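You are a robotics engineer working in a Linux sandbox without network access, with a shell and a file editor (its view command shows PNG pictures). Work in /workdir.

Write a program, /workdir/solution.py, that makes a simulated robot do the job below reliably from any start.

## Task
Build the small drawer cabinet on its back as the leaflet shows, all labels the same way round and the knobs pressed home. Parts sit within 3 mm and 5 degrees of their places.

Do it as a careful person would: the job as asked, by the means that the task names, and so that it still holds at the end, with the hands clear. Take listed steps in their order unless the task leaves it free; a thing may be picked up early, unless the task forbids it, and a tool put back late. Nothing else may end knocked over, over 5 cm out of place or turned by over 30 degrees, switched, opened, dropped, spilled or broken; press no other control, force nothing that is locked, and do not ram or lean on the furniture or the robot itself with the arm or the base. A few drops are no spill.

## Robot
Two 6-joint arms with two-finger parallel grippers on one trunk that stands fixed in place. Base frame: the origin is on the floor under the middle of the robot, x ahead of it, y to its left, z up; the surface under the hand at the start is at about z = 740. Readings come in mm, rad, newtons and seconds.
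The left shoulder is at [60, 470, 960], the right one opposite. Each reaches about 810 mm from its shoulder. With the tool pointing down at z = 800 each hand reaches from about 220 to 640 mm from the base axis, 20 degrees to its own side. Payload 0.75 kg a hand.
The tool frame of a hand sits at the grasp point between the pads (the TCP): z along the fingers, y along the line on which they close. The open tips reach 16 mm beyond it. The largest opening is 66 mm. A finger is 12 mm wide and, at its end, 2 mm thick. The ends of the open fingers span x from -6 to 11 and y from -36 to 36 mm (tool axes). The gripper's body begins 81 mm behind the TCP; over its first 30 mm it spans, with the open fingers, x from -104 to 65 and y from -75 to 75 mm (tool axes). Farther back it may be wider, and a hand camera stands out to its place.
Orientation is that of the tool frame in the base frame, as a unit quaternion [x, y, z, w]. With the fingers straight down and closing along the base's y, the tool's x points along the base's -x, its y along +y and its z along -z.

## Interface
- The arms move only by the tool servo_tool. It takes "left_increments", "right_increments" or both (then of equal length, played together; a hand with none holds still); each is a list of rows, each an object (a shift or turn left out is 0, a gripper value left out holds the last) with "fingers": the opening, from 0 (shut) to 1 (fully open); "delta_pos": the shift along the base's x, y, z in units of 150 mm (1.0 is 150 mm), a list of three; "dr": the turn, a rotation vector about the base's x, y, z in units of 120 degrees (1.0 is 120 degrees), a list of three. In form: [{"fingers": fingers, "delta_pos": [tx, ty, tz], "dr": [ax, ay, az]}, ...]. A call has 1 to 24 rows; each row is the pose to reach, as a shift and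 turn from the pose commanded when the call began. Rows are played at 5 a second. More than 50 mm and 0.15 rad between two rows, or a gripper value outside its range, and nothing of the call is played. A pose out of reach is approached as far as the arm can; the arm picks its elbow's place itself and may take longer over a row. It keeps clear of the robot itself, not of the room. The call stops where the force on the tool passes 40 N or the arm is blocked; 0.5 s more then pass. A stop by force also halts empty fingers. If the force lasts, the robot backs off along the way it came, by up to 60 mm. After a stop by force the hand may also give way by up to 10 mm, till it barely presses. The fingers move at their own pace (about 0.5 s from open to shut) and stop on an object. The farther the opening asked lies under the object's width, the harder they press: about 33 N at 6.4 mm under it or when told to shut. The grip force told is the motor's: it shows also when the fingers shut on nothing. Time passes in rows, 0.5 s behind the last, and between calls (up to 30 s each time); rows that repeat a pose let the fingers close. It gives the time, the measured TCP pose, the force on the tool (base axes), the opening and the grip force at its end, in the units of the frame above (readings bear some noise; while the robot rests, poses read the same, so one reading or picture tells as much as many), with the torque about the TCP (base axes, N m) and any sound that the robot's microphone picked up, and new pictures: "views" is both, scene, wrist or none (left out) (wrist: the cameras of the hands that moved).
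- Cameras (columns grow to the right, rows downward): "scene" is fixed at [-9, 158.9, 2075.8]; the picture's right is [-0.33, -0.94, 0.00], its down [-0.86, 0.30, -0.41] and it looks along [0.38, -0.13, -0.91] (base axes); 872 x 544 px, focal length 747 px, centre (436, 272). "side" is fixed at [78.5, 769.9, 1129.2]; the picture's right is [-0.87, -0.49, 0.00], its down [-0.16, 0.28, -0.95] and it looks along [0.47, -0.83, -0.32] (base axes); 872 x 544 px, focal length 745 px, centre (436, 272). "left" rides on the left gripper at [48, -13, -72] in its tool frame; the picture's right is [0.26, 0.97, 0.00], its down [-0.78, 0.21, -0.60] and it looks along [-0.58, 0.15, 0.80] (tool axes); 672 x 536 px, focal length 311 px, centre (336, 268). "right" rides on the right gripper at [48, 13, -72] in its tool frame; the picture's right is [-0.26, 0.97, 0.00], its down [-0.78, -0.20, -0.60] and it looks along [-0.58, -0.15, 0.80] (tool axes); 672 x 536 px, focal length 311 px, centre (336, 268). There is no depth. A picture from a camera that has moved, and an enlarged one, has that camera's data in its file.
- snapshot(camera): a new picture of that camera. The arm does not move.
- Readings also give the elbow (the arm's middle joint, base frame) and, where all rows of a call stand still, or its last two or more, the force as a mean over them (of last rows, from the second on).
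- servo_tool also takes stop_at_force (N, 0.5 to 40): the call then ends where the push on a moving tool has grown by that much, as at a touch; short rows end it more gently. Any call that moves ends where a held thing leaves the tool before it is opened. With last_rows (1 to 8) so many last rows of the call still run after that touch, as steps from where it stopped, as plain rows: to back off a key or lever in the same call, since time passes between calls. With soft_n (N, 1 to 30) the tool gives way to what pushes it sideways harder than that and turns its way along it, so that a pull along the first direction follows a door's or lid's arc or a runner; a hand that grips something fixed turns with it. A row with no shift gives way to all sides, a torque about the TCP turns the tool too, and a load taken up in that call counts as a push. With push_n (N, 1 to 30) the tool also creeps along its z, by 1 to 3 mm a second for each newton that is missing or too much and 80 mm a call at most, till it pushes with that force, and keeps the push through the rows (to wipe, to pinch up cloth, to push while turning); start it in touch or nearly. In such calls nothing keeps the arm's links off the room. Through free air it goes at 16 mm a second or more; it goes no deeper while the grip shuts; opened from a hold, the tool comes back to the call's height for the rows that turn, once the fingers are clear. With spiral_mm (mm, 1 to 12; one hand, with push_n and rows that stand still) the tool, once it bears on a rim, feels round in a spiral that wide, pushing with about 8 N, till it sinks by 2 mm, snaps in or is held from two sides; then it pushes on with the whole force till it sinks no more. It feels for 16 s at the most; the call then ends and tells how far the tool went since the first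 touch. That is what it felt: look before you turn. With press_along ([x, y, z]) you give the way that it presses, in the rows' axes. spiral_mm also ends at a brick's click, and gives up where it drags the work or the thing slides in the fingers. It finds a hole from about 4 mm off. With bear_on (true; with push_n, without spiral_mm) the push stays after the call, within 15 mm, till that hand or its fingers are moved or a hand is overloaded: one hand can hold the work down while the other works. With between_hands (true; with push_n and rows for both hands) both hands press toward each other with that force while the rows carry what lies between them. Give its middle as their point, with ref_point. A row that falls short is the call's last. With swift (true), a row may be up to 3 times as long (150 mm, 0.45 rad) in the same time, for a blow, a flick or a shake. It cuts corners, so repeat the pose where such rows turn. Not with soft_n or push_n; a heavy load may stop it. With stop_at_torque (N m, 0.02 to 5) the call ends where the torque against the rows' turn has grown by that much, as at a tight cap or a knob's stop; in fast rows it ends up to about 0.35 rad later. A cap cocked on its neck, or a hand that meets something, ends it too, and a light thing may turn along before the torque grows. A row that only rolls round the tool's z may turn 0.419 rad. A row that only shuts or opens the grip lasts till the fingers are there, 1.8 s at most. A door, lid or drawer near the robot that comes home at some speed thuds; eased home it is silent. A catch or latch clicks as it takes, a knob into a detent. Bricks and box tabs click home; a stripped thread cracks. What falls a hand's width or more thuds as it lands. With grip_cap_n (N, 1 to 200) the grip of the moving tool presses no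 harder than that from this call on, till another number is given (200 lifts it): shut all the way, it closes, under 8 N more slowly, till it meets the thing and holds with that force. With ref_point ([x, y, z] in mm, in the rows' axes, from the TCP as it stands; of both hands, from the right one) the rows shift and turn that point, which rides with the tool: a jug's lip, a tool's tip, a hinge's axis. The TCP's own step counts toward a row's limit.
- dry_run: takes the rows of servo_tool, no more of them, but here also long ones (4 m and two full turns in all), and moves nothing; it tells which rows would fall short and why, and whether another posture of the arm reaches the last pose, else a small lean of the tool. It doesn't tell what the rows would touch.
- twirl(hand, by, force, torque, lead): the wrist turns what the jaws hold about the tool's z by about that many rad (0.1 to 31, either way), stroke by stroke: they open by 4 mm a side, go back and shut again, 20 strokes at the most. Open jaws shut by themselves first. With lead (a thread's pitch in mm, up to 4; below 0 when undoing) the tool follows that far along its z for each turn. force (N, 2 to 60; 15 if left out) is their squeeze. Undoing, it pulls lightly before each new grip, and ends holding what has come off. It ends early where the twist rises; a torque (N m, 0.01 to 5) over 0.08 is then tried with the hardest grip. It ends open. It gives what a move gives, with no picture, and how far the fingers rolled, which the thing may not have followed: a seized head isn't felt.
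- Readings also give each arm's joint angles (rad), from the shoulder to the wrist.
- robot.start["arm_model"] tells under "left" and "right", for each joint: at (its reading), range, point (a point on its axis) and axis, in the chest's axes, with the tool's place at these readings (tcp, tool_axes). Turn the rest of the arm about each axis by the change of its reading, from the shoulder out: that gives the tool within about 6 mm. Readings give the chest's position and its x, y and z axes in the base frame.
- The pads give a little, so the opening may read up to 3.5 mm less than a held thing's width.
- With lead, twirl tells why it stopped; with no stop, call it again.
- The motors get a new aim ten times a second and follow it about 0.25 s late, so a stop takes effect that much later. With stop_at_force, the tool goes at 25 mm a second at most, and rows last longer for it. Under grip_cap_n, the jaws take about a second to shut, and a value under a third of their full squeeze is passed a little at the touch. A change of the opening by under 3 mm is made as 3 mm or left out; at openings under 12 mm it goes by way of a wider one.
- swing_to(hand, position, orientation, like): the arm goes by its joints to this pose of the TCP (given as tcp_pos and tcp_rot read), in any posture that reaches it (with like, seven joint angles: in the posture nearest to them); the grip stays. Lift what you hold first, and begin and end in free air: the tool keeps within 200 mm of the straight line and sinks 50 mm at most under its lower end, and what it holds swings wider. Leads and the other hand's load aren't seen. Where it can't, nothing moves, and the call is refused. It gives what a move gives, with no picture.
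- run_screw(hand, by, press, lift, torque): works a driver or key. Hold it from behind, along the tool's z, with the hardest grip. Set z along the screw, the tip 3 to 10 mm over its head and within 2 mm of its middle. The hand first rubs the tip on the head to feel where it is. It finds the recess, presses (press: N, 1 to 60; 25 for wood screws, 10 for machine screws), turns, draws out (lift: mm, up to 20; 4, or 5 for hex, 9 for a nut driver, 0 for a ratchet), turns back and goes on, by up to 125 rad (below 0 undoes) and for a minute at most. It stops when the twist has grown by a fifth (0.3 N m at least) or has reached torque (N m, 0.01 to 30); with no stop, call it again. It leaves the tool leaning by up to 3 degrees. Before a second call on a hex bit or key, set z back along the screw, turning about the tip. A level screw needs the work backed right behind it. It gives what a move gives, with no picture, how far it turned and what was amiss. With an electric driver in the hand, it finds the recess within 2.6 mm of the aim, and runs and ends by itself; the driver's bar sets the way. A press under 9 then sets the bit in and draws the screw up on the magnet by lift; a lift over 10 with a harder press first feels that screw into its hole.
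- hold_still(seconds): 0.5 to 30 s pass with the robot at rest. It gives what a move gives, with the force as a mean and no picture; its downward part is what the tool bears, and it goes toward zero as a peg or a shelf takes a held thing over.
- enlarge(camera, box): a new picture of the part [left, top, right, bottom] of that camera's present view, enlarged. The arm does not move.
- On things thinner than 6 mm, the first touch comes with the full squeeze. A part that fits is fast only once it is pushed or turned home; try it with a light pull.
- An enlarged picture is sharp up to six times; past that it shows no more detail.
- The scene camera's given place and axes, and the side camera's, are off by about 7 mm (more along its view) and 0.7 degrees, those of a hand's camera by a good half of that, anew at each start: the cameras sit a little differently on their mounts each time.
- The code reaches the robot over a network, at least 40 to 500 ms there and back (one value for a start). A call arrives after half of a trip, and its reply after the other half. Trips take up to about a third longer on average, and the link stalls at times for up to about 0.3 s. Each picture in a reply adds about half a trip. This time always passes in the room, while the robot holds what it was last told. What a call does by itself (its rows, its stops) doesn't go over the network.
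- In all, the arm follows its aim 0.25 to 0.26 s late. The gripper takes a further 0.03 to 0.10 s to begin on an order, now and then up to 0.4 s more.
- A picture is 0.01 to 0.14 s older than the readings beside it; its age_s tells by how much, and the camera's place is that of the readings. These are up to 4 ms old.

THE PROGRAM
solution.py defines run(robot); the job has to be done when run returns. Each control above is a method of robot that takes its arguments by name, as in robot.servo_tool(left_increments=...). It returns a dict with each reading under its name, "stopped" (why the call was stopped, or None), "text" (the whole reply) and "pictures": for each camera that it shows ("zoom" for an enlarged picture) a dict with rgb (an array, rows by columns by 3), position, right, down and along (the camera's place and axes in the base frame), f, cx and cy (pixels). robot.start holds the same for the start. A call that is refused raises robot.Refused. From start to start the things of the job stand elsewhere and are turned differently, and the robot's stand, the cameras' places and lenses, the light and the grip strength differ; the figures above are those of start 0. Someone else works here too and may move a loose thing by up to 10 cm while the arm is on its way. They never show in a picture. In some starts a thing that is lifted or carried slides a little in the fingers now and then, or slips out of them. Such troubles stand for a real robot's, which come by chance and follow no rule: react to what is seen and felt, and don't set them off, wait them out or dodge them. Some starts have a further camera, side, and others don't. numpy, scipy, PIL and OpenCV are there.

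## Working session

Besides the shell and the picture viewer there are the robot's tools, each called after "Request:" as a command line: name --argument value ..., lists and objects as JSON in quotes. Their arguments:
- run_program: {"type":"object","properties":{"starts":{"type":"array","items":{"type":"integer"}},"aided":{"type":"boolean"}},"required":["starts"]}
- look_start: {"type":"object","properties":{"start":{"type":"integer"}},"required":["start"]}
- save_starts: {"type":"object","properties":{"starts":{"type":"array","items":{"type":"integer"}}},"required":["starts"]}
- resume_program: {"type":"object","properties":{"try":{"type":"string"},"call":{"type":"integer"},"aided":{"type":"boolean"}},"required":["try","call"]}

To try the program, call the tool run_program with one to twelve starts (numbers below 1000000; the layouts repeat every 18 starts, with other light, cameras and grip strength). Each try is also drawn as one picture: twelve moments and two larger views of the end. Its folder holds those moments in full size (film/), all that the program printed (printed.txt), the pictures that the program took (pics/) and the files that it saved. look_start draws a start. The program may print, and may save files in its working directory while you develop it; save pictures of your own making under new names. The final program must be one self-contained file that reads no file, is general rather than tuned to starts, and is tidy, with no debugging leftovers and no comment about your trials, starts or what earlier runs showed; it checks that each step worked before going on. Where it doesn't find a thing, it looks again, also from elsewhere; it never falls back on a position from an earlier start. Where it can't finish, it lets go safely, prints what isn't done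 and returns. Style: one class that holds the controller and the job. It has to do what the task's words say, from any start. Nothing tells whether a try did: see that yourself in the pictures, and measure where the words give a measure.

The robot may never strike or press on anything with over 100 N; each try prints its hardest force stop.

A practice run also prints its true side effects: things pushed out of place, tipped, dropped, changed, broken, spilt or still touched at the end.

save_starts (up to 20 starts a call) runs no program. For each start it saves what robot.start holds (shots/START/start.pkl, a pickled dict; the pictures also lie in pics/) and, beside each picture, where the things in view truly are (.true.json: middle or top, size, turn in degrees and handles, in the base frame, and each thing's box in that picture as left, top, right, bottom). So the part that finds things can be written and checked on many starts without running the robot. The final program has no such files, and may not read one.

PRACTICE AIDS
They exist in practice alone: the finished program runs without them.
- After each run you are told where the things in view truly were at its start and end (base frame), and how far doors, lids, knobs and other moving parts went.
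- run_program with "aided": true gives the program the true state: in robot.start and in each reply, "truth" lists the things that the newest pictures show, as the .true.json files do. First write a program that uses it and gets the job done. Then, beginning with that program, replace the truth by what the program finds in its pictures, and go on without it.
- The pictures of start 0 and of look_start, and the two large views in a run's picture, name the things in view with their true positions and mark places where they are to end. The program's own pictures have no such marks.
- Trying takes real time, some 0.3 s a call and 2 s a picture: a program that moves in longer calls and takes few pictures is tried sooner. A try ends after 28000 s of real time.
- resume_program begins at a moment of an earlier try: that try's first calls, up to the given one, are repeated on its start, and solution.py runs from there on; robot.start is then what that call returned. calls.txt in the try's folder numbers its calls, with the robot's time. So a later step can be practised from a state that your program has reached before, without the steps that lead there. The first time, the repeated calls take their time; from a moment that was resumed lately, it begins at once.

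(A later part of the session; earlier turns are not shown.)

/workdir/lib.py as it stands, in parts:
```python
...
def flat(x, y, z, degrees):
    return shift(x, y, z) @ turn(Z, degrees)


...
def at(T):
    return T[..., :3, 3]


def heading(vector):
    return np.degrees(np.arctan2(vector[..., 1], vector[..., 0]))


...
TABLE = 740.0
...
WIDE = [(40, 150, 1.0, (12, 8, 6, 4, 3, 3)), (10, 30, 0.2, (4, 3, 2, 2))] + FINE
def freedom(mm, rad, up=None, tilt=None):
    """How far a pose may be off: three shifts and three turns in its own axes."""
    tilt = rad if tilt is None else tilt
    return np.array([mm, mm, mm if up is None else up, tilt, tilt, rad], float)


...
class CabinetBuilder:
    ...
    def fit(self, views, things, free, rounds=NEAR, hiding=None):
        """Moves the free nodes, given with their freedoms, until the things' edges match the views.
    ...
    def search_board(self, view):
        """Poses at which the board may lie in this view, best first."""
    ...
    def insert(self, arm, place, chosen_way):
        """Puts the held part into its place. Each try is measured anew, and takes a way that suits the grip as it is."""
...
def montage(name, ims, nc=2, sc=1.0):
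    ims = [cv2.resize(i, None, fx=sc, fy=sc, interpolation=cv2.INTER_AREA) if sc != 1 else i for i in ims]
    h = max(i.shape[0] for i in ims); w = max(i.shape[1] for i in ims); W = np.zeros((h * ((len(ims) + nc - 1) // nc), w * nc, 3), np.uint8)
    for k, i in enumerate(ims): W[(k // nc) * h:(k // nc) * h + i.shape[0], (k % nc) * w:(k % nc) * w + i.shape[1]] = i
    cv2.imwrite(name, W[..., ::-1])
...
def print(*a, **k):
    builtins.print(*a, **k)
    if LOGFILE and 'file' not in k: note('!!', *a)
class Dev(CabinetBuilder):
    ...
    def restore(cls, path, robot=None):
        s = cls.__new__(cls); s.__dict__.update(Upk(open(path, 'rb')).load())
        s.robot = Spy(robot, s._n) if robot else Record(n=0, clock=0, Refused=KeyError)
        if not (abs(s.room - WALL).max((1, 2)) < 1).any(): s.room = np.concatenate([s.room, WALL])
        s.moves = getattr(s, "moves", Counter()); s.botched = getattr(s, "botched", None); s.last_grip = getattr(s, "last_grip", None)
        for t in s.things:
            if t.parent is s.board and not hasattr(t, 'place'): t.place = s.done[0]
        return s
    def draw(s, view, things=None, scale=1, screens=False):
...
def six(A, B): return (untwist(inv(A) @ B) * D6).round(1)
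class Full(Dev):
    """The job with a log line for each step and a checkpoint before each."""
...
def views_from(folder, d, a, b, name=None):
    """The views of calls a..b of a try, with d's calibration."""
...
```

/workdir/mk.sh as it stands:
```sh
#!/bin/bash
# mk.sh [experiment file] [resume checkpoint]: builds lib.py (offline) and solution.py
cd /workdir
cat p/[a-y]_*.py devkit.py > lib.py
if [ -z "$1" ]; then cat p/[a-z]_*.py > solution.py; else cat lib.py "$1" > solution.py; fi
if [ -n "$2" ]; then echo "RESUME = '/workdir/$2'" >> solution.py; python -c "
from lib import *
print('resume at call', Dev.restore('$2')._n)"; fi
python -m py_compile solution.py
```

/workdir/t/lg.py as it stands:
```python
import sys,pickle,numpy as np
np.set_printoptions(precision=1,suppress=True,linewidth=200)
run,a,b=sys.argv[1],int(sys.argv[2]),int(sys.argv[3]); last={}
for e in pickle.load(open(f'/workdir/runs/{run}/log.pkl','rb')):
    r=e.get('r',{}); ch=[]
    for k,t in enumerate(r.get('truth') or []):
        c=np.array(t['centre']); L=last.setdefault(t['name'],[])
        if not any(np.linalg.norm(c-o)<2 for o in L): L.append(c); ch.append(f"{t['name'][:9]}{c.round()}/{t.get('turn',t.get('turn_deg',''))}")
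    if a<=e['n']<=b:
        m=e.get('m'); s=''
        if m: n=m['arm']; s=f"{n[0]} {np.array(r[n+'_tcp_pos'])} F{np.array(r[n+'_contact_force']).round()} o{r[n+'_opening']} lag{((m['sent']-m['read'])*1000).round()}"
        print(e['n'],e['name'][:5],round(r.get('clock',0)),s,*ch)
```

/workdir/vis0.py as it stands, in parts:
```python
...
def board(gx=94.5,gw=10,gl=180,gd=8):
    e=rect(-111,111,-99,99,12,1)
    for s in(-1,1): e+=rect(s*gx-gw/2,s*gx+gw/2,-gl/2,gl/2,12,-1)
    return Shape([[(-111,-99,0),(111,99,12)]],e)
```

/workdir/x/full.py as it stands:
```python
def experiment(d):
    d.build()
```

```bash
cd /workdir && cat p/a_geom.py p/b_kit.py; ls runs/051_start26/ runs/051_start26/pics | head -40
```

```text
"""Builds the small drawer cabinet on its back with two arms and their hand cameras.

Lengths are in mm. A pose is a 4 x 4 matrix, and a box is the matrix that maps the cube
[-1, 1]^3 onto it. Most helpers take whole stacks of them.
"""
from collections import Counter
from itertools import product
from types import SimpleNamespace as Record

import cv2
import numpy as np
from scipy.optimize import least_squares, linear_sum_assignment
from scipy.spatial.transform import Rotation

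X, Y, Z = np.eye(3)
CUBE = np.array([(x, y, z) for x in (-1, 1) for y in (-1, 1) for z in (-1, 1)], float)
NO_BOXES, SPECK = np.zeros((0, 4, 4)), np.eye(4)[None]


# ---------------------------------------------------------------------------- geometry

def pose(axes=np.eye(3), place=np.zeros(3)):
    T = np.zeros(np.broadcast_shapes(np.shape(axes)[:-2], np.shape(place)[:-1]) + (4, 4))
    T[..., :3, :3], T[..., :3, 3], T[..., 3, 3] = axes, place, 1
    return T


def spin(vector):
    vector = np.asarray(vector, float)
    return Rotation.from_rotvec(vector.reshape(-1, 3)).as_matrix().reshape(vector.shape + (3,))


def unspin(axes):
    return Rotation.from_matrix(axes.reshape(-1, 3, 3)).as_rotvec().reshape(axes.shape[:-1])


def shift(x=0, y=0, z=0):
    return pose(place=np.stack(np.broadcast_arrays(x, y, z), -1))


def turn(axis, degrees):
    return pose(spin(np.radians(degrees)[..., None] * axis))


def flat(x, y, z, degrees):
    return shift(x, y, z) @ turn(Z, degrees)


def twist(six):
    return pose(spin(six[..., 3:]), six[..., :3])


def untwist(T):
    return np.concatenate([T[..., :3, 3], unspin(T[..., :3, :3])], -1)


def inv(T):
    back = np.swapaxes(T[..., :3, :3], -1, -2)
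    return pose(back, -(back @ T[..., :3, 3:])[..., 0])


def apply(T, points):
    return np.atleast_2d(points) @ np.swapaxes(T[..., :3, :3], -1, -2) + T[..., None, :3, 3]


def at(T):
    return T[..., :3, 3]


def heading(vector):
    return np.degrees(np.arctan2(vector[..., 1], vector[..., 0]))


def tilt(T):
    return np.degrees(np.arccos(np.clip(T[..., 2, 2], -1, 1)))


def wrap(degrees, period=360):
    return (degrees + period / 2) % period - period / 2


def norm(vector):
    return np.linalg.norm(vector, axis=-1)


def grid(*ranges):
    return [a.ravel() for a in np.meshgrid(*ranges, indexing="ij")]


def between(A, B, share):
    """The poses at these shares of the straight way from A to B."""
    share = np.asarray(share, float)[..., None]
    return pose(A[:3, :3] @ spin(share * unspin(A[:3, :3].T @ B[:3, :3])), at(A) + share * (at(B) - at(A)))


def boxes(*spans):
    """Boxes from rows of x0, x1, y0, y1, z0, z1."""
    spans = np.reshape(spans, (-1, 3, 2)).astype(float)
    return pose(np.eye(3) * np.ptp(spans, axis=2)[:, None] / 2, spans.mean(2))


def grown(some, margin):
    some = some.copy()
    some[..., :3, :3] *= 1 + margin / np.linalg.norm(some[..., :3, :3], axis=-2, keepdims=True)
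    return some


def gap(movers, others, far=40.0):
    """For each stack of boxes in movers, its least distance from the others (separating axes)."""
    if len(movers) > 250:
        return np.concatenate([gap(movers[k:k + 250], others, far) for k in range(0, len(movers), 250)])
    out = np.full(len(movers), far)
    a, b = np.linalg.norm(movers[..., :3, :3], axis=-2), np.linalg.norm(others[:, :3, :3], axis=-2)
    axes = others[:, :3, :3] / b[:, None]
    offsets = np.einsum("pnmi,mij->pnmj", at(movers)[:, :, None] - at(others), axes, optimize=True)
    p, n, m = np.nonzero(norm(np.maximum(abs(offsets) - b, 0)) - norm(a)[..., None] < far)
    a, b, t = a[p, n], b[m], offsets[p, n, m]
    R = np.swapaxes(axes[m], 1, 2) @ (movers[p, n, :3, :3] / a[:, None])
    S, i, j = abs(R), [1, 2, 0], [2, 0, 1]
    faces = abs(t) - b - (S * a[:, None]).sum(2)
    own_faces = abs((R * t[..., None]).sum(1)) - a - (S * b[..., None]).sum(1)
    crossed = (abs(t[:, j, None] * R[:, i] - t[:, i, None] * R[:, j]) - 0.05
               - b[:, i, None] * S[:, j] - b[:, j, None] * S[:, i]
               - a[:, None, i] * S[..., j] - a[:, None, j] * S[..., i]) / np.sqrt(np.maximum(1 - R * R, 1e-6))
    np.minimum.at(out, p, np.hstack([faces, own_faces, crossed.reshape(-1, 9)]).max(1))
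    return out


def hidden(eye, points, screens):
    """Which points lie in or behind any of the boxes, seen from the eye."""
    back = np.linalg.inv(screens)
    origin = apply(back, eye[None]).astype(np.float32)
    rays = ((points - eye) @ np.swapaxes(back[:, :3, :3], 1, 2) + 1e-9).astype(np.float32)
    middle, half = -origin / rays, 1 / abs(rays)
    enter, leave = (middle - half).max(2), (middle + half).min(2)
    return ((enter < leave) & (enter > 0) & (enter < 1)).any(0)


# ---------------------------------------------------------------------------- the kit
# A part's frame has its origin in the middle of its underside and x along its length.

TABLE = 740.0
BOARD_TOP, GROOVE_FLOOR, CARCASS_TOP = 12.0, 4.0, 100.0
GROOVE_X, HOUSINGS = 95.5, (-81.0, -27.0, 27.0, 81.0)
RACK_FLOOR, RACK_SLOTS = 8.0, 36.0 * np.arange(-3, 4)
TRAY_TOP, TRAY_HOLES = 12.0, np.array([(-128, y, 12.0) for y in range(-100, 101, 50)])
# A knob from its peg's tip upward, in round slices: bottom, top, radius.
KNOB_SLICES = np.array([(0, 6, 3.6), (6, 7.3, 6.4), (7.3, 13, 5.1), (13, 15, 7.2), (15, 22.3, 9), (22.3, 24, 8)])
KNOB_PROFILE = np.array([(0, 3.4), (0.7, 3.95), (5.99, 3.95), (6, 6.45), (11.4, 5.1), (15.2, 9), (21.4, 9), (23.1, 8), (24, 5.1)])
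NO_SIDE = np.zeros(3)


def outline(x0, x1, y0, y1, z, bright=1):
    """The edges of a level rectangle, each with the side on which the picture is brighter."""
    return [((x0, y0, z), (x1, y0, z), bright * Y), ((x0, y1, z), (x1, y1, z), -bright * Y),
            ((x0, y0, z), (x0, y1, z), bright * X), ((x1, y0, z), (x1, y1, z), -bright * X)]


def posts(xs, ys, z0, z1):
    return [((x, y, z0), (x, y, z1), NO_SIDE) for x in xs for y in ys]


def make_shape(kind, size, edges, solid=None, marks=(), step=3.0):
    """A part's hull, the boxes that hide things, points along its edges, and telling bright-dark pairs."""
    hull = boxes((-size[0] / 2, size[0] / 2, -size[1] / 2, size[1] / 2, 0, size[2]))
    rows = []
    for a, b, bright in edges:
        a, b = np.array(a, float), np.array(b, float)
        count = max(1, int(norm(b - a) / step))
        rows += [(a + (b - a) * (k + 0.5) / count, (b - a) / norm(b - a), bright) for k in range(count)]
    points, along, bright = np.swapaxes(rows, 0, 1)
    return Record(kind=kind, size=np.array(size, float), hull=hull, points=points, along=along, bright=bright,
                  solid=grown(hull if solid is None else boxes(*solid), -0.12),
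                  marks=np.array(marks or [(NO_SIDE, NO_SIDE)], float))


def corners(shape, T, scale=1):
    """The corners of a part's hull at these poses; every second one is a top corner."""
    return apply(T @ shape.hull[0], CUBE * scale)


def board_shape():
    edges = outline(-111, 111, -99, 99, BOARD_TOP)
    for x in (-GROOVE_X, GROOVE_X):
        edges += outline(x - 4.8, x + 4.8, -89.3, 89.3, BOARD_TOP, -1)
    return make_shape("board", (222, 198, BOARD_TOP), edges, step=4.0)


def side_shape():
    """The housings face +y."""
    ends = [-89] + [x + d for x in HOUSINGS for d in (-3.3, 3.3)] + [89]
    front, _, *short = outline(-89, 89, -4.5, 4.5, 96)
    edges = [front] + short + posts((-89, 89), (-4.5, 4.5), 0, 96) + outline(-89, 89, -4.5, 4.5, 0, 0)[:2]
    solid = [(-89, 89, -4.5, 1.5, 0, 96)]
    for x0, x1 in zip(ends[::2], ends[1::2]):
        solid.append((x0, x1, -4.5, 4.5, 0, 96))
        edges.append(((x0, 4.5, 96), (x1, 4.5, 96), -Y))
    for x in HOUSINGS:
        back, _, *cheeks = outline(x - 3.3, x + 3.3, 1.5, 4.5, 96, -1)
        edges += [back] + cheeks + posts((x - 3.3, x + 3.3), (4.5,), 0, 96)
    marks = [((x + s * 5.6, 3, 96), (x + s, 3, 96)) for x in HOUSINGS for s in (-1, 1)]
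    return make_shape("side", (178, 9, 96), edges, solid, marks)


def panel_shape(kind, length, slot=None, marks=()):
    a = length / 2
    edges = posts((-a, a), (-3, 3), 0, 88) + outline(-a, a, -3, 3, 0, 0)[:2]
    if slot is None:
        return make_shape(kind, (length, 6, 88), edges + outline(-a, a, -3, 3, 88))
    edges += posts((-3.3, 3.3), (-3, 3), *slot) + outline(-3.3, 3.3, -3, 3, 44, 0)[:2]
    for x0, x1 in [(-a, -3.3), (3.3, a)] if slot[1] == 88 else [(-a, a)]:
        edges += outline(x0, x1, -3, 3, 88)
    solid = [(-a, -3.3, -3, 3, 0, 88), (3.3, a, -3, 3, 0, 88), (-a, a, -3, 3, 44 - slot[0], 88 - slot[0])]
    return make_shape(kind, (length, 6, 88), edges, solid, marks)


def ring(radius, z, bright, count=12):
    """The edges of a level circle; bright is 1 where its inside is the brighter side."""
    rim = apply(turn(Z, np.arange(count + 1) * 360 / count), X)[:, 0] * radius / np.cos(np.pi / count)
    return [(a + z * Z, b + z * Z, -bright * (a + b)) for a, b in zip(rim, rim[1:])]


def drawer_shape(length):
    """It stands on its back with the coloured front on top; the label lies toward -y, the open side toward +y."""
    a = length / 2
    edges = (outline(-a, a, -23.5, 23.5, 88, 0) + outline(-a, a, -23.5, 23.5, 82, 0) + outline(-a, a, -23.5, 21.5, 0, 0)
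             + posts((-a, a), (-23.5, 21.5), 0, 82) + outline(-22, 22, -20.5, -11.5, 88) + ring(4, 88, 0)
             + posts((4 - a, a - 4), (21.5,), 5, 82) + outline(4 - a, a - 4, 0, 21.5, 5, 0)[1:2])
    solid = [(-a, a, -23.5, 23.5, 82, 88), (-a, a, -23.5, -19.5, 0, 88), (-a, a, -23.5, 21.5, 0, 5),
             (-a, 4 - a, -23.5, 21.5, 0, 88), (a - 4, a, -23.5, 21.5, 0, 88)]
    shape = make_shape("drawer", (length, 47, 88), edges, solid)
    xs, ys, zs = np.linspace(8 - a, a - 8, int(a / 6)), (-15, -5, 5, 15), range(12, 80, 12)
    shape.painted = np.vstack([np.transpose(g) for g in (
        grid(xs, ys[1:], (82, 88)), grid(xs, (-23.5, 23.5), 85), grid((-a, a), ys, 85))])
    shape.bare = np.vstack([np.transpose(g) for g in (
        grid(xs, (-23.5, -19.5), zs), grid(xs, ys, (0, 5)), grid((-a, 4 - a, a - 4, a), ys, zs))])
    return shape


def knob_shape():
    """It stands on the tip of its peg. Its edges depend on the view."""
    solid = [(-r * a, r * a, -r * b, r * b, low, high) for low, high, r in ((0.7, 6, 3.9), (6, 15, 5), (15.2, 21.4, 9))
             for a, b in ((0.92, 0.38), (0.7, 0.7), (0.38, 0.92))]
    return make_shape("knob", (18, 18, 24), ring(9, 20, 0), solid)


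def knob_outline(eye):
    """The points of a knob that lie on its outline as seen from this place in its frame."""
    z, angle = grid(np.union1d(KNOB_PROFILE[:, 0], np.arange(0, 24, 0.8)), np.arange(0, 360, 4) + heading(eye))
    outward = apply(turn(Z, angle), X)[:, 0]
    points = outward * np.interp(z, *KNOB_PROFILE.T)[:, None] + z[:, None] * Z
    rays, steps = (points - eye) / norm(points - eye)[:, None], np.arange(-5, 5.1, 0.25)
    lines = points[:, None] + rays[:, None] * (steps * abs(steps))[:, None]
    grazing = np.nonzero((np.interp(lines[..., 2], *KNOB_PROFILE.T, 0, 0) - norm(lines[..., :2])).max(1) < 0.015)[0]
    some = grazing[np.unique(np.cross(rays[grazing], eye) // 0.6, axis=0, return_index=True)[1]]
    return Record(points=points[some], along=np.cross(Z, outward[some]), bright=0 * outward[some])


def knob_resting(degrees):
    """The pose of a knob whose head rests over the origin, its axis so many degrees from upright."""
    T = turn(Y, degrees) @ shift(z=-18)
    return shift(z=-apply(T, KNOB_PROFILE @ (Z, X))[..., 2].min(-1)) @ T


BOARD, SIDE = board_shape(), side_shape()
PLAIN = panel_shape("plain panel", 187)
SLOTTED = panel_shape("slotted panel", 187, (44, 88),
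                      [((s * 7, y, 88), (s * 1.5, y, 88)) for s in (-1, 1) for y in (-1, 1)])
UPRIGHT = panel_shape("upright", 101, (0, 44),
                      [((s * 45, 0, 88), (s * x, 0, 88)) for s in (-1, 1) for x in (56, 65, 75, 85)])
RACK = make_shape("rack", (200, 250, 30), outline(-100, 100, -125, 125, RACK_FLOOR, 0),
                  [(-100, 100, -125, 125, 0, RACK_FLOOR), (-45, 45, -125, 125, 0, 30)])
TRAY = make_shape("tray", (300, 250, TRAY_TOP), outline(-150, 150, -125, 125, TRAY_TOP, 0), step=5.0)
LEAFLET = make_shape("leaflet", (4, 420, 297), posts((0,), (-210, 210), 0, 297) + outline(0, 1, -210, 210, 0, 0)[2:3])
DRAWER, WIDE_DRAWER = drawer_shape(87), drawer_shape(181)
FRONT = make_shape("label and hole", (1, 1, 1), outline(-22, 22, -20.2, -11.2, 88.35, 0) + ring(4.27, 88, -1, 40), step=1.0)
KNOB = knob_shape()
CABINET = boxes((-111, 111, -99, 99, 0, CARCASS_TOP + 18))
FRONTS = boxes((-100, 100, -89, 89, CARCASS_TOP, CARCASS_TOP + 18))
OVER_CABINET = boxes((-115, 115, -105, 105, 0, CARCASS_TOP + 90))
KNOB_LYING = knob_resting(73)
# The drawers as the leaflet places them: name, shape, x and y on the board.
DRAWERS = [("wide", WIDE_DRAWER, 0, -54), ("green", DRAWER, -47, 0), ("blue", DRAWER, 47, 0),
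           ("red", DRAWER, -47, 54), ("yellow", DRAWER, 47, 54)]
# Colours, counted from the table's: ranges of log red/green, log blue/green and log green.
TINTS = {"table": [(-0.12, 0.1, -0.13, 0.1, -1.2, 0.6)],
         "wide": [(0.06, 0.23, 0.07, 0.32, -0.4, 9), (0.06, 0.36, 0.02, 0.32, 0.25, 9)],
         "green": [(-9, -0.1, -9, -0.08, -9, 9)],
         "blue": [(-9, 0.1, 0.34, 9, -9, 9)],
         "red": [(0.75, 9, -0.3, 0.3, -9, 9)],
         "yellow": [(0.15, 0.6, -9, -0.34, 0.12, 9), (0.15, 0.7, -9, -0.9, -9, 9)],
         "tray": [(0.3, 0.75, -0.45, 0.02, -1.5, 0.05)],
         "knob": [(0.18, 0.55, -0.35, 0.1, -9, 9)],
         "paper": [(0.12, 0.36, -0.03, 0.2, 0.15, 9)]}


# ---------------------------------------------------------------------------- the robot

JOINTS = [0, 1, 3, 4, 5, 6]
# What each joint lags by (rad): a fixed part, and a part for each mm that the wrist is held out.
SAG = np.array([(0, 3.1, -8, 0, -1, 0), (0, -0.0475, 0, 0, 0, 0)]) * 1e-3
FRICTION = np.array([(2.2, 0, 5.8, 2, 2.4, 2), (0, 0.029, 0, 0, 0, 0)]) * 1e-3
STIFFNESS = np.array([43, 265, 227, 10, 37, 10]) * 1e3  # N mm for each rad of lag
OFFSET_SPREAD = (0.015, 0.012, 0.012, 0.04, 0.025, 0.045)  # how far the joints may be off their readings, rad
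TIP, TIP_HALF, FULL_OPENING = 16.0, np.array([4.5, 3.0]), 66.0
PALM = boxes((-19, 21, -76, 76, -96, -70), (-36, 34, -76, 76, -99, -93), (-39, 26, -23, 23, -132, -86),
             (-114, -39, -23, 23, -139, -92), (20, 68, -28, 28, -95, -68), (-36, 36, -36, 36, -215, -130))
# A finger in slices: x0, x1, how far its inner and outer faces stand from the opening, z0, z1.
FINGER = np.array([(-3.5, 9.5, 0, 4.5, 10, 16), (-7, 12, 0.5, 7.5, 4, 10), (-10, 14, 1, 11, -4, 4),
                   (-13, 18, 2, 16, -14, -4), (-19, 23, 3, 21, -28, -14), (-26, 31, 4, 27, -70, -28)])
ROBOT_BODY = boxes((-200, 180, -640, 640, 700, 835), (-60, 150, 380, 560, 835, 910),
                   (-60, 150, -560, -380, 835, 910), (-200, 60, -120, 120, 835, 1700))
WALL = boxes((-400, 1000, -800, -605, 700, 1700))  # the table's right end stands at a wall


def fingertip_shape():
    """The outline of the fully open fingertips, as a hand's camera sees it."""
    edges = []
    for mirror in (1, 1, 1), (1, -1, 1):
        a, b, c, d, e = np.array([(11.5, 42.85, 0), (8.26, 36, 16.1), (8.26, 32.8, 16.1), (-1.2, 32.8, 16.1),
                                  (-7.16, 34.45, 0)]) * mirror
        edges += [(a, b, X), (c, d, -Y * mirror), (d, e, -Y * mirror)]
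    return make_shape("fingertips", (1, 1, 1), edges, step=1.0)


FINGERTIPS = fingertip_shape()
PINCH, APPROACH, RETREAT = 12.0, 55.0, 40.0  # how far beyond the TCP the fingers pinch, and how far back a grip begins and ends


def pinches(xs, leans, heights, width, opening, near=35, tolerance=1.5, sink=0.0, cants=(0,)):
    """Tool poses that close across a part's y from above and lean along its length: as they take it, and as they hold it.

    The hand settles within the tolerance when it is near, and then goes lower than the pose by the sink.
    It may come canted crosswise by some degrees; the part then tips into line as the fingers shut.
    """
    x, lean, half_turn, height, cant = grid(xs, leans, (0, 180), heights, cants)
    holds = shift(x, 0, height) @ turn(Y, lean) @ turn(Z, half_turn) @ turn(X, 180) @ shift(-3.5, 0, -PINCH)
    return Record(holds=holds, takes=shift(z=height) @ turn(X, cant) @ shift(z=-height) @ holds,
                  width=width, opening=opening, near=near, tolerance=tolerance, sink=sink,
                  cost=(x / 70) ** 2 + (lean / 55) ** 2 + abs(cant) / 6 + (height - height[0]) / 12,
                  few=(x * lean >= 0) & np.isin(abs(x), (0, max(xs))) & np.isin(abs(lean), (0, 15, 25, 35, 45))
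                  & (height == height[0]))


def reframed(grips, *frames, costs=0, alike=False):
    """The same grips in each of these frames. A part that is alike in all of them is held the same way."""
    frames = np.reshape(frames, (-1, 1, 4, 4))
    holds = np.broadcast_to(np.eye(4), frames.shape) @ grips.holds if alike else frames @ grips.holds
    return Record(**{**vars(grips), "holds": holds.reshape(-1, 4, 4), "takes": (frames @ grips.takes).reshape(-1, 4, 4),
                     "cost": (np.broadcast_to(costs, len(frames))[:, None] + grips.cost).ravel()})


def chosen(grips, some):
    return Record(**{**vars(grips), "holds": grips.holds[some], "takes": grips.takes[some], "cost": grips.cost[some]})


# The board is held by a rim beside a groove. Where the hand lacks room, it leans over the board.
BOARD_GRIPS = [reframed(pinches(range(-70, 71, 10), (-25, -15, 0, 15, 25), 0, 10.7, 17.5, 12, 0.7),
                        turn(Z, np.array([90, -90])) @ shift(0, 105.2, BOARD_TOP - 0.5 - lean / 20) @ turn(X, lean))
               for lean in (0, 8, 14)]
STANDING_KNOB_GRIPS = reframed(pinches([0], (-30, -15, 0, 15, 30), 19, 18, 32, 30, 0.7),
                               turn(Z, np.arange(0, 180, 30)), alike=True)
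LYING_KNOB_GRIPS = pinches([0], (-27, -35, -43), 19.5, 18, 30, 30, 0.7, sink=1.0)


def knob_carrying_grips(T):
    """For a knob that lies so: across its head, squarely or askew, and if it lies flat also end to end."""
    level = inv(knob_resting(tilt(T)))
    head = pinches((0, 2), range(-60, 46, 15), 9, 18, 27, 30, 0.7, sink=2.0)
    ends = pinches([0], range(-30, 31, 10), 9, 24, 36, 30, 0.7, sink=5.0)
    return [reframed(head, level @ turn(Z, np.array([-25, 0, 25])), costs=(1, 0, 1)),
            reframed(ends, level @ flat(-5.7, 0, 0, 90), costs=0.5)][:1 + int(tilt(T) < 95)]


def drawer_carrying_grips(shape):
    """Across the front or the back, through the open side round an end wall, and canted across the front."""
    a, wall = shape.size[0] / 2, pose(np.column_stack([Z, X, Y]), 44 * Z)
    return [reframed(pinches((15 - a, 0, a - 15), range(-60, 61, 10), 82, 47, 64), np.eye(4), shift(z=88) @ turn(Y, 180)),
            reframed(pinches((-20, -10, 0), range(-60, 61, 10), 4, 4, 22), shift(2 - a) @ wall, shift(a - 2) @ wall),
            pinches((20 - a, 0, a - 20), range(-30, 31, 15), 81, 47, 65, cants=(-14, 14))]


# ---------------------------------------------------------------------------- the leaflet's steps
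# The fits are tighter than the arms are exact. So a part goes in with one bottom corner first, is pressed
# lightly against the walls at that corner, and only then is set straight.

def leaning(corner, steps):
    """Poses of a part, counted from its place, that lead with one bottom corner.

    A step holds how far the part dips toward that corner lengthwise and crosswise (degrees), the corner's
    shift outward, lengthwise and crosswise, and upward (mm), and its push outward and downward (N).
    The crosswise dip turns about the height given with the corner.
    """
    (sx, sy), (pitch, roll, x, y, z) = np.sign(corner[:2]), np.transpose(steps)[:5]
    end, flank = shift(corner[0]), shift(0, *corner[1:])
    return shift(sx * x, sy * y, z) @ flank @ turn(X, -sy * roll) @ inv(flank) @ end @ turn(Y, sx * pitch) @ inv(end)


def askew(signs, steps):
    """Poses of a panel, counted from its place, from the crosswise shifts of both ends, and lengthwise and up."""
    (sx, sy), (a, b, x, z) = signs, np.transpose(steps)
    return flat(sx * x, sy * (a + b) / 2, z, sx * sy * np.degrees(np.arcsin((a - b) / PLAIN.size[0])))


def corner_place(name, shape, grips, homes, steps, corner=None, signs=((1, 1), (1, -1), (-1, 1), (-1, -1)), costs=0.0):
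    leads = np.c_[signs, np.ones(len(signs))] * (corner or shape.size * (0.5, 0.5, 0))
    ways = [Record(home=home, corner=lead, poses=home @ leaning(lead, steps)) for home in homes for lead in leads]
    return Record(name=name, shape=shape, grips=grips, ways=ways, costs=costs, steps=np.array(steps),
                  leeway=np.full(len(steps), 6.0))


def side_place(sign):
    steps = [(4, 14, -5, -4, 20, 0, 0, 0), (4, 14, -5, -4, 4, 0, 0, 0), (4, 14, 0, 0, 3, 0.6, 0.6, 0.3),
             (4, 0, 0, 0, 0, 0.7, 0.4, 0.3), (0, 0, 0, 0, -1, 0.5, 0, 0.7), (0, 0, 0, 0, -1, 0, 0, 1.2)]
    return corner_place("side", SIDE, pinches(range(-40, 41, 10), range(-45, 46, 5), (72, 82), 9, 24, 40),
                        [flat(sign * GROOVE_X, 0, GROOVE_FLOOR, sign * 90)], steps)


def panel_place(shape, y):
    """A panel goes down askew between the sides, then swings straight so that its ends latch into the housings."""
    ahead = 3 if abs(y) > 50 else 20
    steps = [(ahead, ahead - 64, 0, 100), (ahead, ahead - 64, 0, 74), (3, -42, 3, 74), (-1, -42, 3, 74), (0, -8, 0, 74),
             (0, 5, 0, 74), (0, -5, 0, 74), (5, 0, 0, 74), (-5, 0, 0, 74), (0, 0, 0, 74), (0, 0, 0, -1.5)]
    homes = [(flat(0, y, BOARD_TOP, angle), np.sign(y) * sign) for angle, sign in ((0, 1), (180, -1))]
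    ways = [Record(home=home, poses=home @ askew((end, sign), steps)) for home, sign in homes for end in (1, -1)]
    xs = [x for x in range(-40, 41, 10) if shape is PLAIN or abs(x) > 15]
    return Record(name=shape.kind, shape=shape, grips=pinches(xs, range(-45, 46, 5), (64, 74), 6, 20, 40), ways=ways, costs=0.0)


def upright_place():
    steps = [(10, 10, -5, -3, 100, 0, 0, 0), (10, 10, -5, -3, 84, 0, 0, 0), (10, 10, -0.2, -3, 84, 0.7, 0, 0),
             (8, 10, -1.2, -3, 76, 0.5, 0, 1), (4, 10, -0.5, -3, 74, 0.3, 0, 1), (0, 10, 0, -3, 66, 0, 0, 0),
             (0, 10, 0, -3, 50, 0, 0, 0), (0, 10, 0, -3, 43.4, 0, 0, 0), (0, 10, 0, 0, 42.5, 0, 0.8, 1),
             (0, 5, 0, 0, 41, 0, 0.8, 1), (0, 0, 0, 0, 36, 0, 0.3, 1), (0, 0, 0, 0, -1, 0, 0, 0.5)]
    return corner_place("upright", UPRIGHT, pinches(range(-35, 36, 5), range(-45, 46, 5), (64, 74), 6, 20, 40),
                        [flat(0, HOUSINGS[2], BOARD_TOP, angle) for angle in (90, -90)], steps, (50.5, 3, 44))


def drawer_place(colour, shape, x, y):
    """The fingers stay above the carcass: the drawer slides down the last bit by itself."""
    dip = np.degrees(np.arcsin(12 / shape.size[0]))
    steps = [(dip, 14, -5, -4, 100, 0, 0, 0), (dip, 14, -5, -4, 82, 0, 0, 0), (dip, 14, 0, -4, 82, 0.7, 0, 0),
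             (0, 14, 0, -4, 82, 0.7, 0, 0), (0, 14, 0, 0, 82, 0.2, 0.7, 0), (0, 0, 0, 0, 81, 0, 0.7, 0.3),
             (0, 0, 0, 0, 70, 0, 0.3, 0.5), (0, 0, 0, 0, 14.5, 0, 0.5, 0)]
    return corner_place(colour + " drawer", shape, pinches(range(-20, 21, 10), range(-35, 36, 5), 82, 47, 62),
                        [shift(x, y, BOARD_TOP)], steps, signs=((1, -1), (-1, -1)), costs=(0.5 * (x > 0), 0.5 * (x < 0)))


def knob_place(colour, x, y):
    """A knob dips only toward a finger: any other way, it would roll between the pads."""
    steps = [(0, 25, 0, -1.8, 17, 0, 0, 0), (0, 25, 0, -1.8, 3.5, 0, 0, 0), (0, 25, 0, -1.4, 3.5, 0, 0, 1.2),
             (0, 25, 0, 0, 3, 0, 0.55, 1.4), (0, 10, 0, 0, 3, 0, 0.35, 1.2), (0, 0, 0, 0, 2, 0, 0, 1.2),
             (0, 0, 0, 0, -1, 0, 0, 1.0)]
    homes = flat(x, y, BOARD_TOP + 82, np.arange(0, 360, 15))
    place = corner_place("knob", KNOB, STANDING_KNOB_GRIPS, homes, steps, (0, 3.5, 0), [(0, 1)])
    place.drawer, place.leeway[5] = colour + " drawer", 2.3
    return place


CARCASS = ([side_place(1), side_place(-1)] + [panel_place(PLAIN, HOUSINGS[k]) for k in (0, 3, 1)]
           + [panel_place(SLOTTED, HOUSINGS[2]), upright_place()])
CELLS = [drawer_place(*row) for row in DRAWERS]
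HOLES = [knob_place(colour, x, y) for colour, _, x, y in DRAWERS]

# Where the right hand's camera looks for drawers and knobs, first and then further, and where they are sought.
TRAY_SIDE = [(340, -120), (350, -300), (480, -420), (500, -290), (640, -320), (570, -180)]
WHOLE_TABLE = [(340, -480), (620, -480), (450, -150), (330, 0), (560, -40), (680, -230)]
LOOSE_AREA = (200, 780, -590, 200)

# Rounds of an edge fit: search width (px), number of guesses, their spread, shrinking tolerances (px).
FINE = [(4, 1, 0.0, (2, 1.5, 1.5)), (4, 1, 0.0, (1.5, 1.5))]
NEAR = [(12, 40, 0.7, (5, 4, 3, 2, 2))] + FINE
WIDE = [(40, 150, 1.0, (12, 8, 6, 4, 3, 3)), (10, 30, 0.2, (4, 3, 2, 2))] + FINE


def freedom(mm, rad, up=None, tilt=None):
    """How far a pose may be off: three shifts and three turns in its own axes."""
    tilt = rad if tilt is None else tilt
    return np.array([mm, mm, mm if up is None else up, tilt, tilt, rad], float)


class Setback(Exception):
    """A step did not work out."""


runs/051_start26/:
calls.txt
ck_0045.pkl
ck_0087.pkl
ck_0129.pkl
ck_0173.pkl
ck_0215.pkl
film
film.png
log.pkl
log.txt
pics
printed.txt
solution.py

runs/051_start26/pics:
000_left.json
000_left.png
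000_right.json
000_right.png
000_scene.json
000_scene.png
000_side.json
000_side.png
006_left.json
006_left.png
011_left.json
011_left.png
018_left.json
018_left.png
022_left.json
022_left.png
026_left.json
026_left.png
029_left.json
029_left.png
033_left.json
033_left.png
036_left.json
036_left.png
```

```bash
cd /workdir && ./mk.sh x/full.py >/dev/null; cat > t/d26.py <<'E'
import sys; sys.path.insert(0,'/workdir')
from lib import *
d=Full.restore('runs/051_start26/ck_0045.pkl')
print(len(d.sightings), at(d.board.local), heading(d.board.local[:3,0]))
for s in d.sightings: print(s.arm.name, s.told, at(s.seen))
print(d.left.offsets, d.right.offsets)
fs=sorted(glob.glob('runs/051_start26/pics/0[0-4]*_left.png'))
montage('/tmp/m.png',[cv2.imread(f)[...,::-1] for f in fs[:12]],4,0.6)
print(fs[:12])
E
python t/d26.py; python t/lg.py 051_start26 0 12
```

```text
2 [457.14  36.33 740.  ] 87.38539988368167
left [0.93 0.6  0.96 0.08 1.38 0.63] [-20.58 141.41 315.  ]
left [ 1.27  0.23  1.99 -1.08  0.6  -2.93] [ -4.03 212.68 248.79]
[-0.   -0.03  0.05 -0.03  0.03  0.12] [-0.  0. -0.  0.  0.  0.]
['runs/051_start26/pics/000_left.png', 'runs/051_start26/pics/006_left.png', 'runs/051_start26/pics/011_left.png', 'runs/051_start26/pics/018_left.png', 'runs/051_start26/pics/022_left.png', 'runs/051_start26/pics/026_left.png', 'runs/051_start26/pics/029_left.png', 'runs/051_start26/pics/033_left.png', 'runs/051_start26/pics/036_left.png', 'runs/051_start26/pics/038_left.png', 'runs/051_start26/pics/044_left.png', 'runs/051_start26/pics/047_left.png']
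1 swing 1  grooved b[453.   4. 746.]/ housed si[470. 347. 796.]/ housed si[470. 203. 796.]/ slotted p[470. 239. 792.]/ short upr[470. 311. 792.]/ plain pan[470. 383. 792.]/ plain pan[470. 275. 792.]/ plain pan[470. 167. 792.]/ red drawe[ 546. -295.  796.]/ yellow dr[ 384. -122.  775.]/ green dra[ 424. -295.  796.]/ blue draw[ 546. -210.  796.]/ wide draw[ 466. -408.  796.]/ wooden kn[ 611. -135.  748.]/ wooden kn[ 295. -173.  749.]/ wooden kn[ 332. -295.  758.]/
2 servo 3 r [ 302.5 -399.5 1010.7] F[4. 2. 2.] o65.9 lag[  1. -24.   7.   0.  -5.   3.]
3 swing 4 
4 servo 6 l [384.   14.5 984.4] F[-6.  8. -1.] o65.9 lag[ -0.  -2. -25.   1.   0.  -1.]
5 snaps 0 
6 servo 12 
7 servo 17 l [290.5  54.4 914.1] F[ 2. -8. -3.] o65.9 lag[  2. -28.   1.  -7.  -6.  -2.]
8 snaps 0 
9 servo 22 
10 servo 27 
11 servo 31 
12 servo 36 l [447.8 206.3 917.2] F[2. 1. 3.] o65.9 lag[  3.  -8.   9.  17.  -5. -12.]
```

View /tmp/m.png

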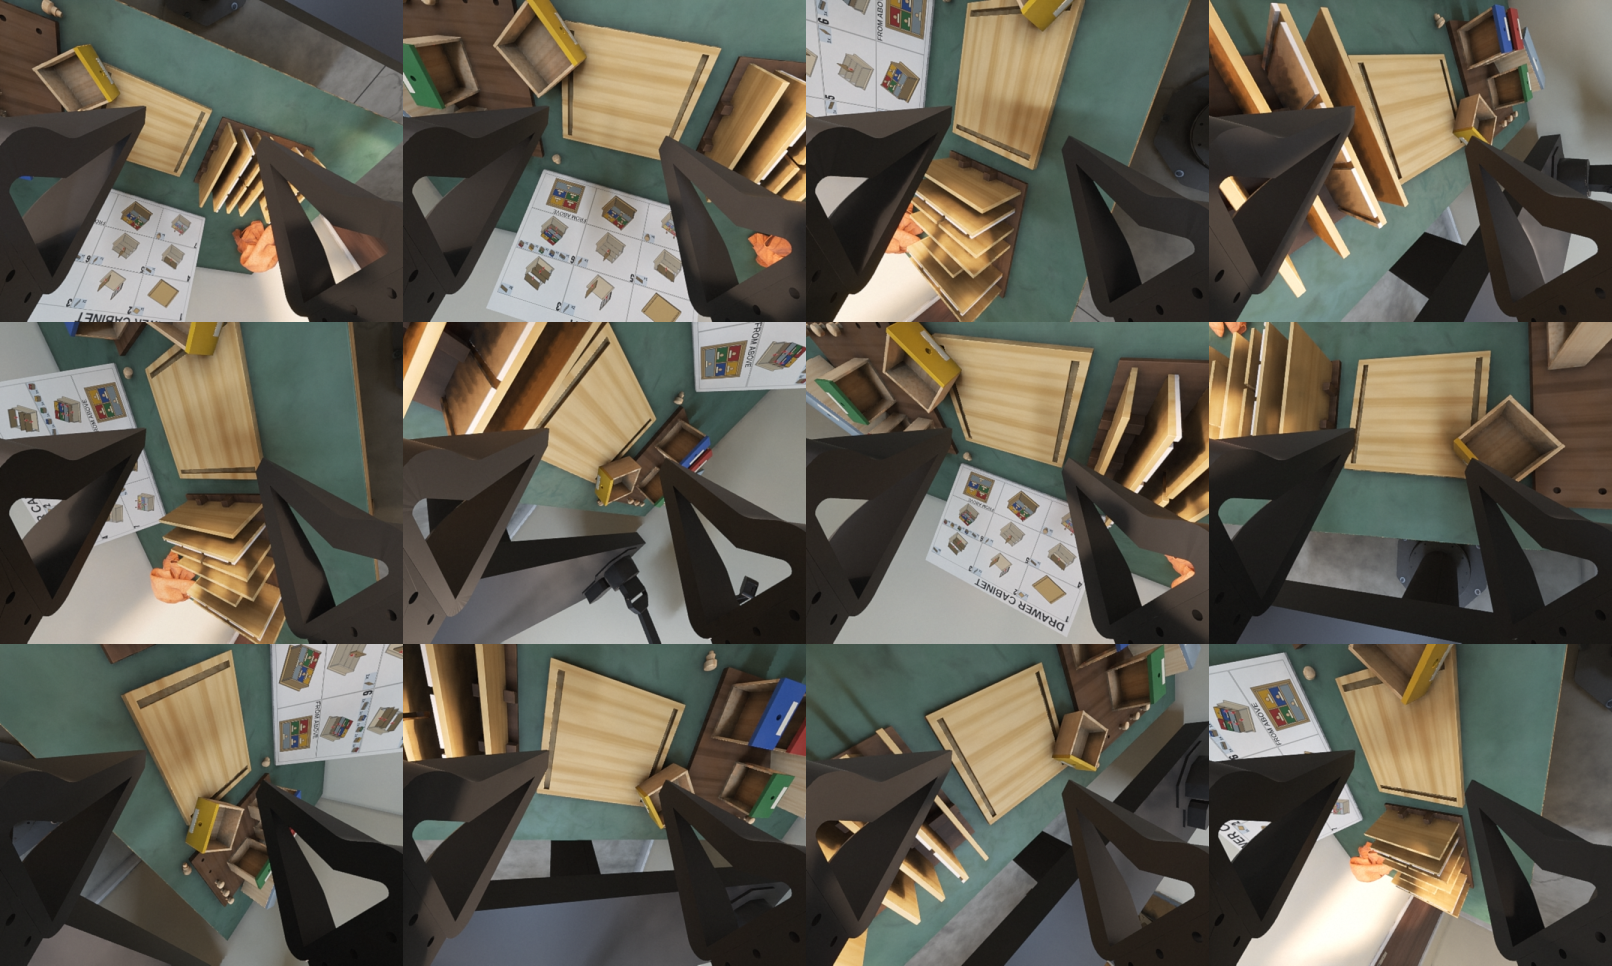

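```bash
cd /workdir && cat > t/d26.py <<'E'
import sys; sys.path.insert(0,'/workdir')
from lib import *
F='runs/051_start26'
d=Full.restore(F+'/ck_0045.pkl')
def reset(d):
    d.sightings=[]; d.board.local=flat(450,-40,TABLE,0)
    for a in d.arms: a.offsets=np.zeros(6); a.mount=a.told_mount; a.base=np.eye(4)
reset(d)
vs=views_from(F,d,1,45,'left')
ims=[]
for v in vs:
    cam=v.local
    for T in d.search_board(v)[:4]:
        d.board.local=T; v.local=cam
        d.fit([v],[d.board],[(v,freedom(8,0.03))],WIDE)
        print(v.n, at(T).round(), heading(T[:3,0]).round(), round(d.board.match,2), d.board.shown, six(cam,v.local))
        if len(ims)<12 and v.n<12: ims.append(d.draw(v,[d.board]))
    v.local=cam
montage('/tmp/m.png',ims,4,0.6)
E
python t/d26.py
```

```text
5 [452.  -4. 740.] 81.0 0.79 352 [-15.2   0.8  -4.8   0.9   2.2   1.1]
5 [466.  19. 738.] 84.0 0.84 272 [18.7 17.6  1.   1.2  1.8 -3.5]
5 [450. -29. 743.] 83.0 0.71 275 [-25.5   8.1  -1.8   2.2   1.   -2.4]
5 [448.  14. 745.] 171.0 0.41 350 [ 3.  -2.9 -8.2 -0.4  0.3  0.1]
8 [462.   4. 729.] 81.0 0.91 340 [-1.  11.2 13.6  2.4 -0.2 -0.5]
8 [453.  25. 733.] 84.0 0.91 317 [22.8 10.5  3.3 -1.9 -3.6 -2.1]
8 [460.  21. 737.] 167.0 0.32 376 [-7.2  6.1 10.5  0.9 -0.4  4.7]
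8 [455.  18. 746.] -6.0 0.35 345 [-10.7   0.8  -9.6  -1.1   3.1  -3. ]
13 [461.  11. 726.] 84.0 0.8 392 [-0.9  2.4  1.1  1.  -0.3 -0.1]
13 [461.  35. 731.] 82.0 0.8 349 [-23.3 -17.9 -23.3  -4.2   1.7  -2.5]
13 [471.  38. 733.] 173.0 0.37 379 [ -8.1   4.9 -12.8   2.6  -2.7   4.9]
13 [460.  55. 733.] 83.0 0.51 301 [-20.7   3.1 -18.6  -1.6   0.3   0.9]
16 [456.   2. 735.] 81.0 0.89 354 [-0.4  2.1  1.1  0.3 -0.   1.2]
16 [462.  21. 734.] 81.0 0.88 326 [ 9.1  9.2  6.6 -1.4 -1.   1.3]
16 [457.  -7. 737.] 172.0 0.43 343 [ 2.8 12.5  3.4  2.2  1.6 -2.4]
16 [466.  17. 738.] 168.0 0.39 341 [-7.2 21.   1.2  2.9 -0.8 -0.6]
19 [455.   5. 729.] 84.0 0.85 307 [-15.6   7.6   4.9   1.8   2.1   1.2]
19 [461.  27. 728.] 82.0 0.74 390 [-19.9 -37.6 -23.7  -4.1   2.   -2.2]
19 [454. -25. 731.] 83.0 0.74 390 [  9.1 -14.2  19.2  -2.8   2.   -2.8]
19 [470.  21. 731.] 172.0 0.42 292 [-14.7   3.9  -9.8   1.2   1.7   1. ]
21 [449.   0. 743.] 82.0 0.88 388 [-8.7 -1.4 -9.5  0.1  1.   0.9]
21 [457.  18. 742.] 81.0 0.87 347 [ 7.4  7.4 -8.9  0.4  0.6  2.4]
21 [449. -24. 746.] 83.0 0.85 303 [-33.5  -7.6  -2.7  -0.6   1.5   0.4]
21 [463.   4. 736.] 171.0 0.44 392 [  2.9 -10.3   3.7   0.1  -0.6  -0.7]
24 [458.   6. 732.] 82.0 0.83 368 [ 4.  -0.2  1.5  0.7 -0.4 -1. ]
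24 [464.  31. 730.] 82.0 0.77 269 [-20.8  -3.2  11.6   1.   -0.3  -0.6]
24 [447. -11. 738.] 80.0 0.82 267 [-26.2   2.6  -7.   -0.2   7.4   0.9]
24 [458.  -8. 736.] 172.0 0.4 375 [-0.4 -6.3  3.9  1.9  0.9 -1. ]
26 [441.  -0. 731.] 82.0 0.89 387 [-0.4 15.3  0.2  1.7 -0.6  0.5]
26 [461.  21. 724.] 81.0 0.89 392 [-10.5 -23.4  -4.4  -0.    0.9   0.3]
26 [442.  18. 722.] 171.0 0.42 361 [-18.8 -21.8  -0.   -3.1   1.8  -1.3]
26 [443. -25. 727.] 81.0 0.89 391 [-2.   8.4 11.8 -2.1  1.6 -0.5]
28 [458.   4. 731.] 80.0 0.83 392 [  8.8 -13.5  -2.7  -1.2  -1.3  -0.2]
28 [461.  28. 734.] 81.0 0.85 282 [-24.3   2.8  -7.3   1.7   0.3   0.4]
28 [459.  -9. 732.] 171.0 0.41 388 [ -5.2 -19.9  -4.6  -3.3   1.6  -0.4]
28 [465.  19. 732.] 167.0 0.37 369 [  0.8 -23.8  -7.9  -3.7  -1.6   2.6]
32 [462.   4. 731.] 82.0 0.88 392 [ -1.1 -13.2  -4.4  -1.5   0.2  -1.1]
32 [454.   3. 728.] 83.0 0.87 362 [22.8  9.8  8.7  1.7 -3.4 -0.8]
32 [464.  27. 735.] 83.0 0.87 319 [ -7.3  10.2 -11.6   0.1  -1.2  -1.4]
32 [442.  21. 731.] 170.0 0.41 342 [19.6  1.1  1.4 -0.7 -3.4  1. ]
34 [461.   4. 731.] 80.0 0.8 365 [14.5 -7.4  3.9 -1.  -2.2 -0.3]
34 [474.  26. 726.] 79.0 0.79 349 [19.2 -0.8 25.1 -2.2 -3.4  1.2]
34 [452.  16. 743.] 168.0 0.36 321 [14.9 10.5  3.3  1.1 -2.2 -0.4]
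34 [447.  -9. 737.] 169.0 0.47 371 [14.3 -6.6 -7.3  1.8 -3.4 -0.1]
36 [466.  -3. 732.] 82.0 0.89 392 [  3.3 -15.1   0.4  -3.2  -0.9   1.3]
36 [467.  21. 737.] 83.0 0.88 360 [  9.3  -8.3 -14.2  -3.7   0.9   2.2]
36 [471.   8. 732.] 172.0 0.5 314 [-10.8  -9.    2.7  -4.    0.3   3.9]
36 [455.  10. 732.] 172.0 0.51 307 [-17.9 -12.3  -1.7  -2.2   2.3   3.1]
38 [466.   4. 733.] 81.0 0.82 302 [-23.4  16.9  10.7   3.2   3.1   0.3]
38 [466.   3. 737.] 82.0 0.84 313 [-26.   -2.2   0.3  -0.4   3.3   0.4]
38 [466. -10. 738.] 172.0 0.43 371 [-5.8  0.6  7.9  0.9 -1.1 -1.2]
38 [478.  11. 746.] 172.0 0.36 278 [-20.9  -3.7  -1.1  -0.8   2.4   0.5]
41 [456.  -2. 723.] 83.0 0.8 392 [ 1.5  7.2 15.   2.1 -0.2 -0. ]
41 [454.  28. 737.] 85.0 0.83 273 [-12.4  14.1  -9.2   2.8  -0.6  -1.9]
41 [465.  12. 730.] 170.0 0.37 392 [10.7 -2.9  3.2  2.6 -1.7  2.9]
41 [447.  18. 729.] 172.0 0.38 328 [-16.1   4.1  -4.5   1.2   1.6  -0.3]
43 [456.  -2. 732.] 81.0 0.89 386 [ 8.8  1.6  3.2  0.7 -0.5 -0.1]
43 [460.  23. 727.] 79.0 0.89 392 [ -8.  -36.6 -11.7  -1.9   1.3   1.2]
43 [447.  17. 727.] 171.0 0.45 352 [-6.2 -7.3  2.5  0.   0.9  0.3]
43 [449. -26. 734.] 80.0 0.88 357 [16.1 -2.1  6.  -3.9 -1.3 -1.7]
45 [451.  -3. 736.] 81.0 0.82 376 [-6.9 -7.7 -6.8 -0.9  0.7  1.7]
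45 [456.  19. 733.] 83.0 0.82 392 [  8.8 -14.8  -5.7  -2.7   2.3   0.5]
45 [464.   7. 735.] 170.0 0.45 379 [ 8.4  7.6  5.5  2.2 -0.8 -0.3]
45 [441.  16. 740.] 169.0 0.45 359 [27.8 -2.8 -2.5 -0.7 -3.1 -2.4]
```

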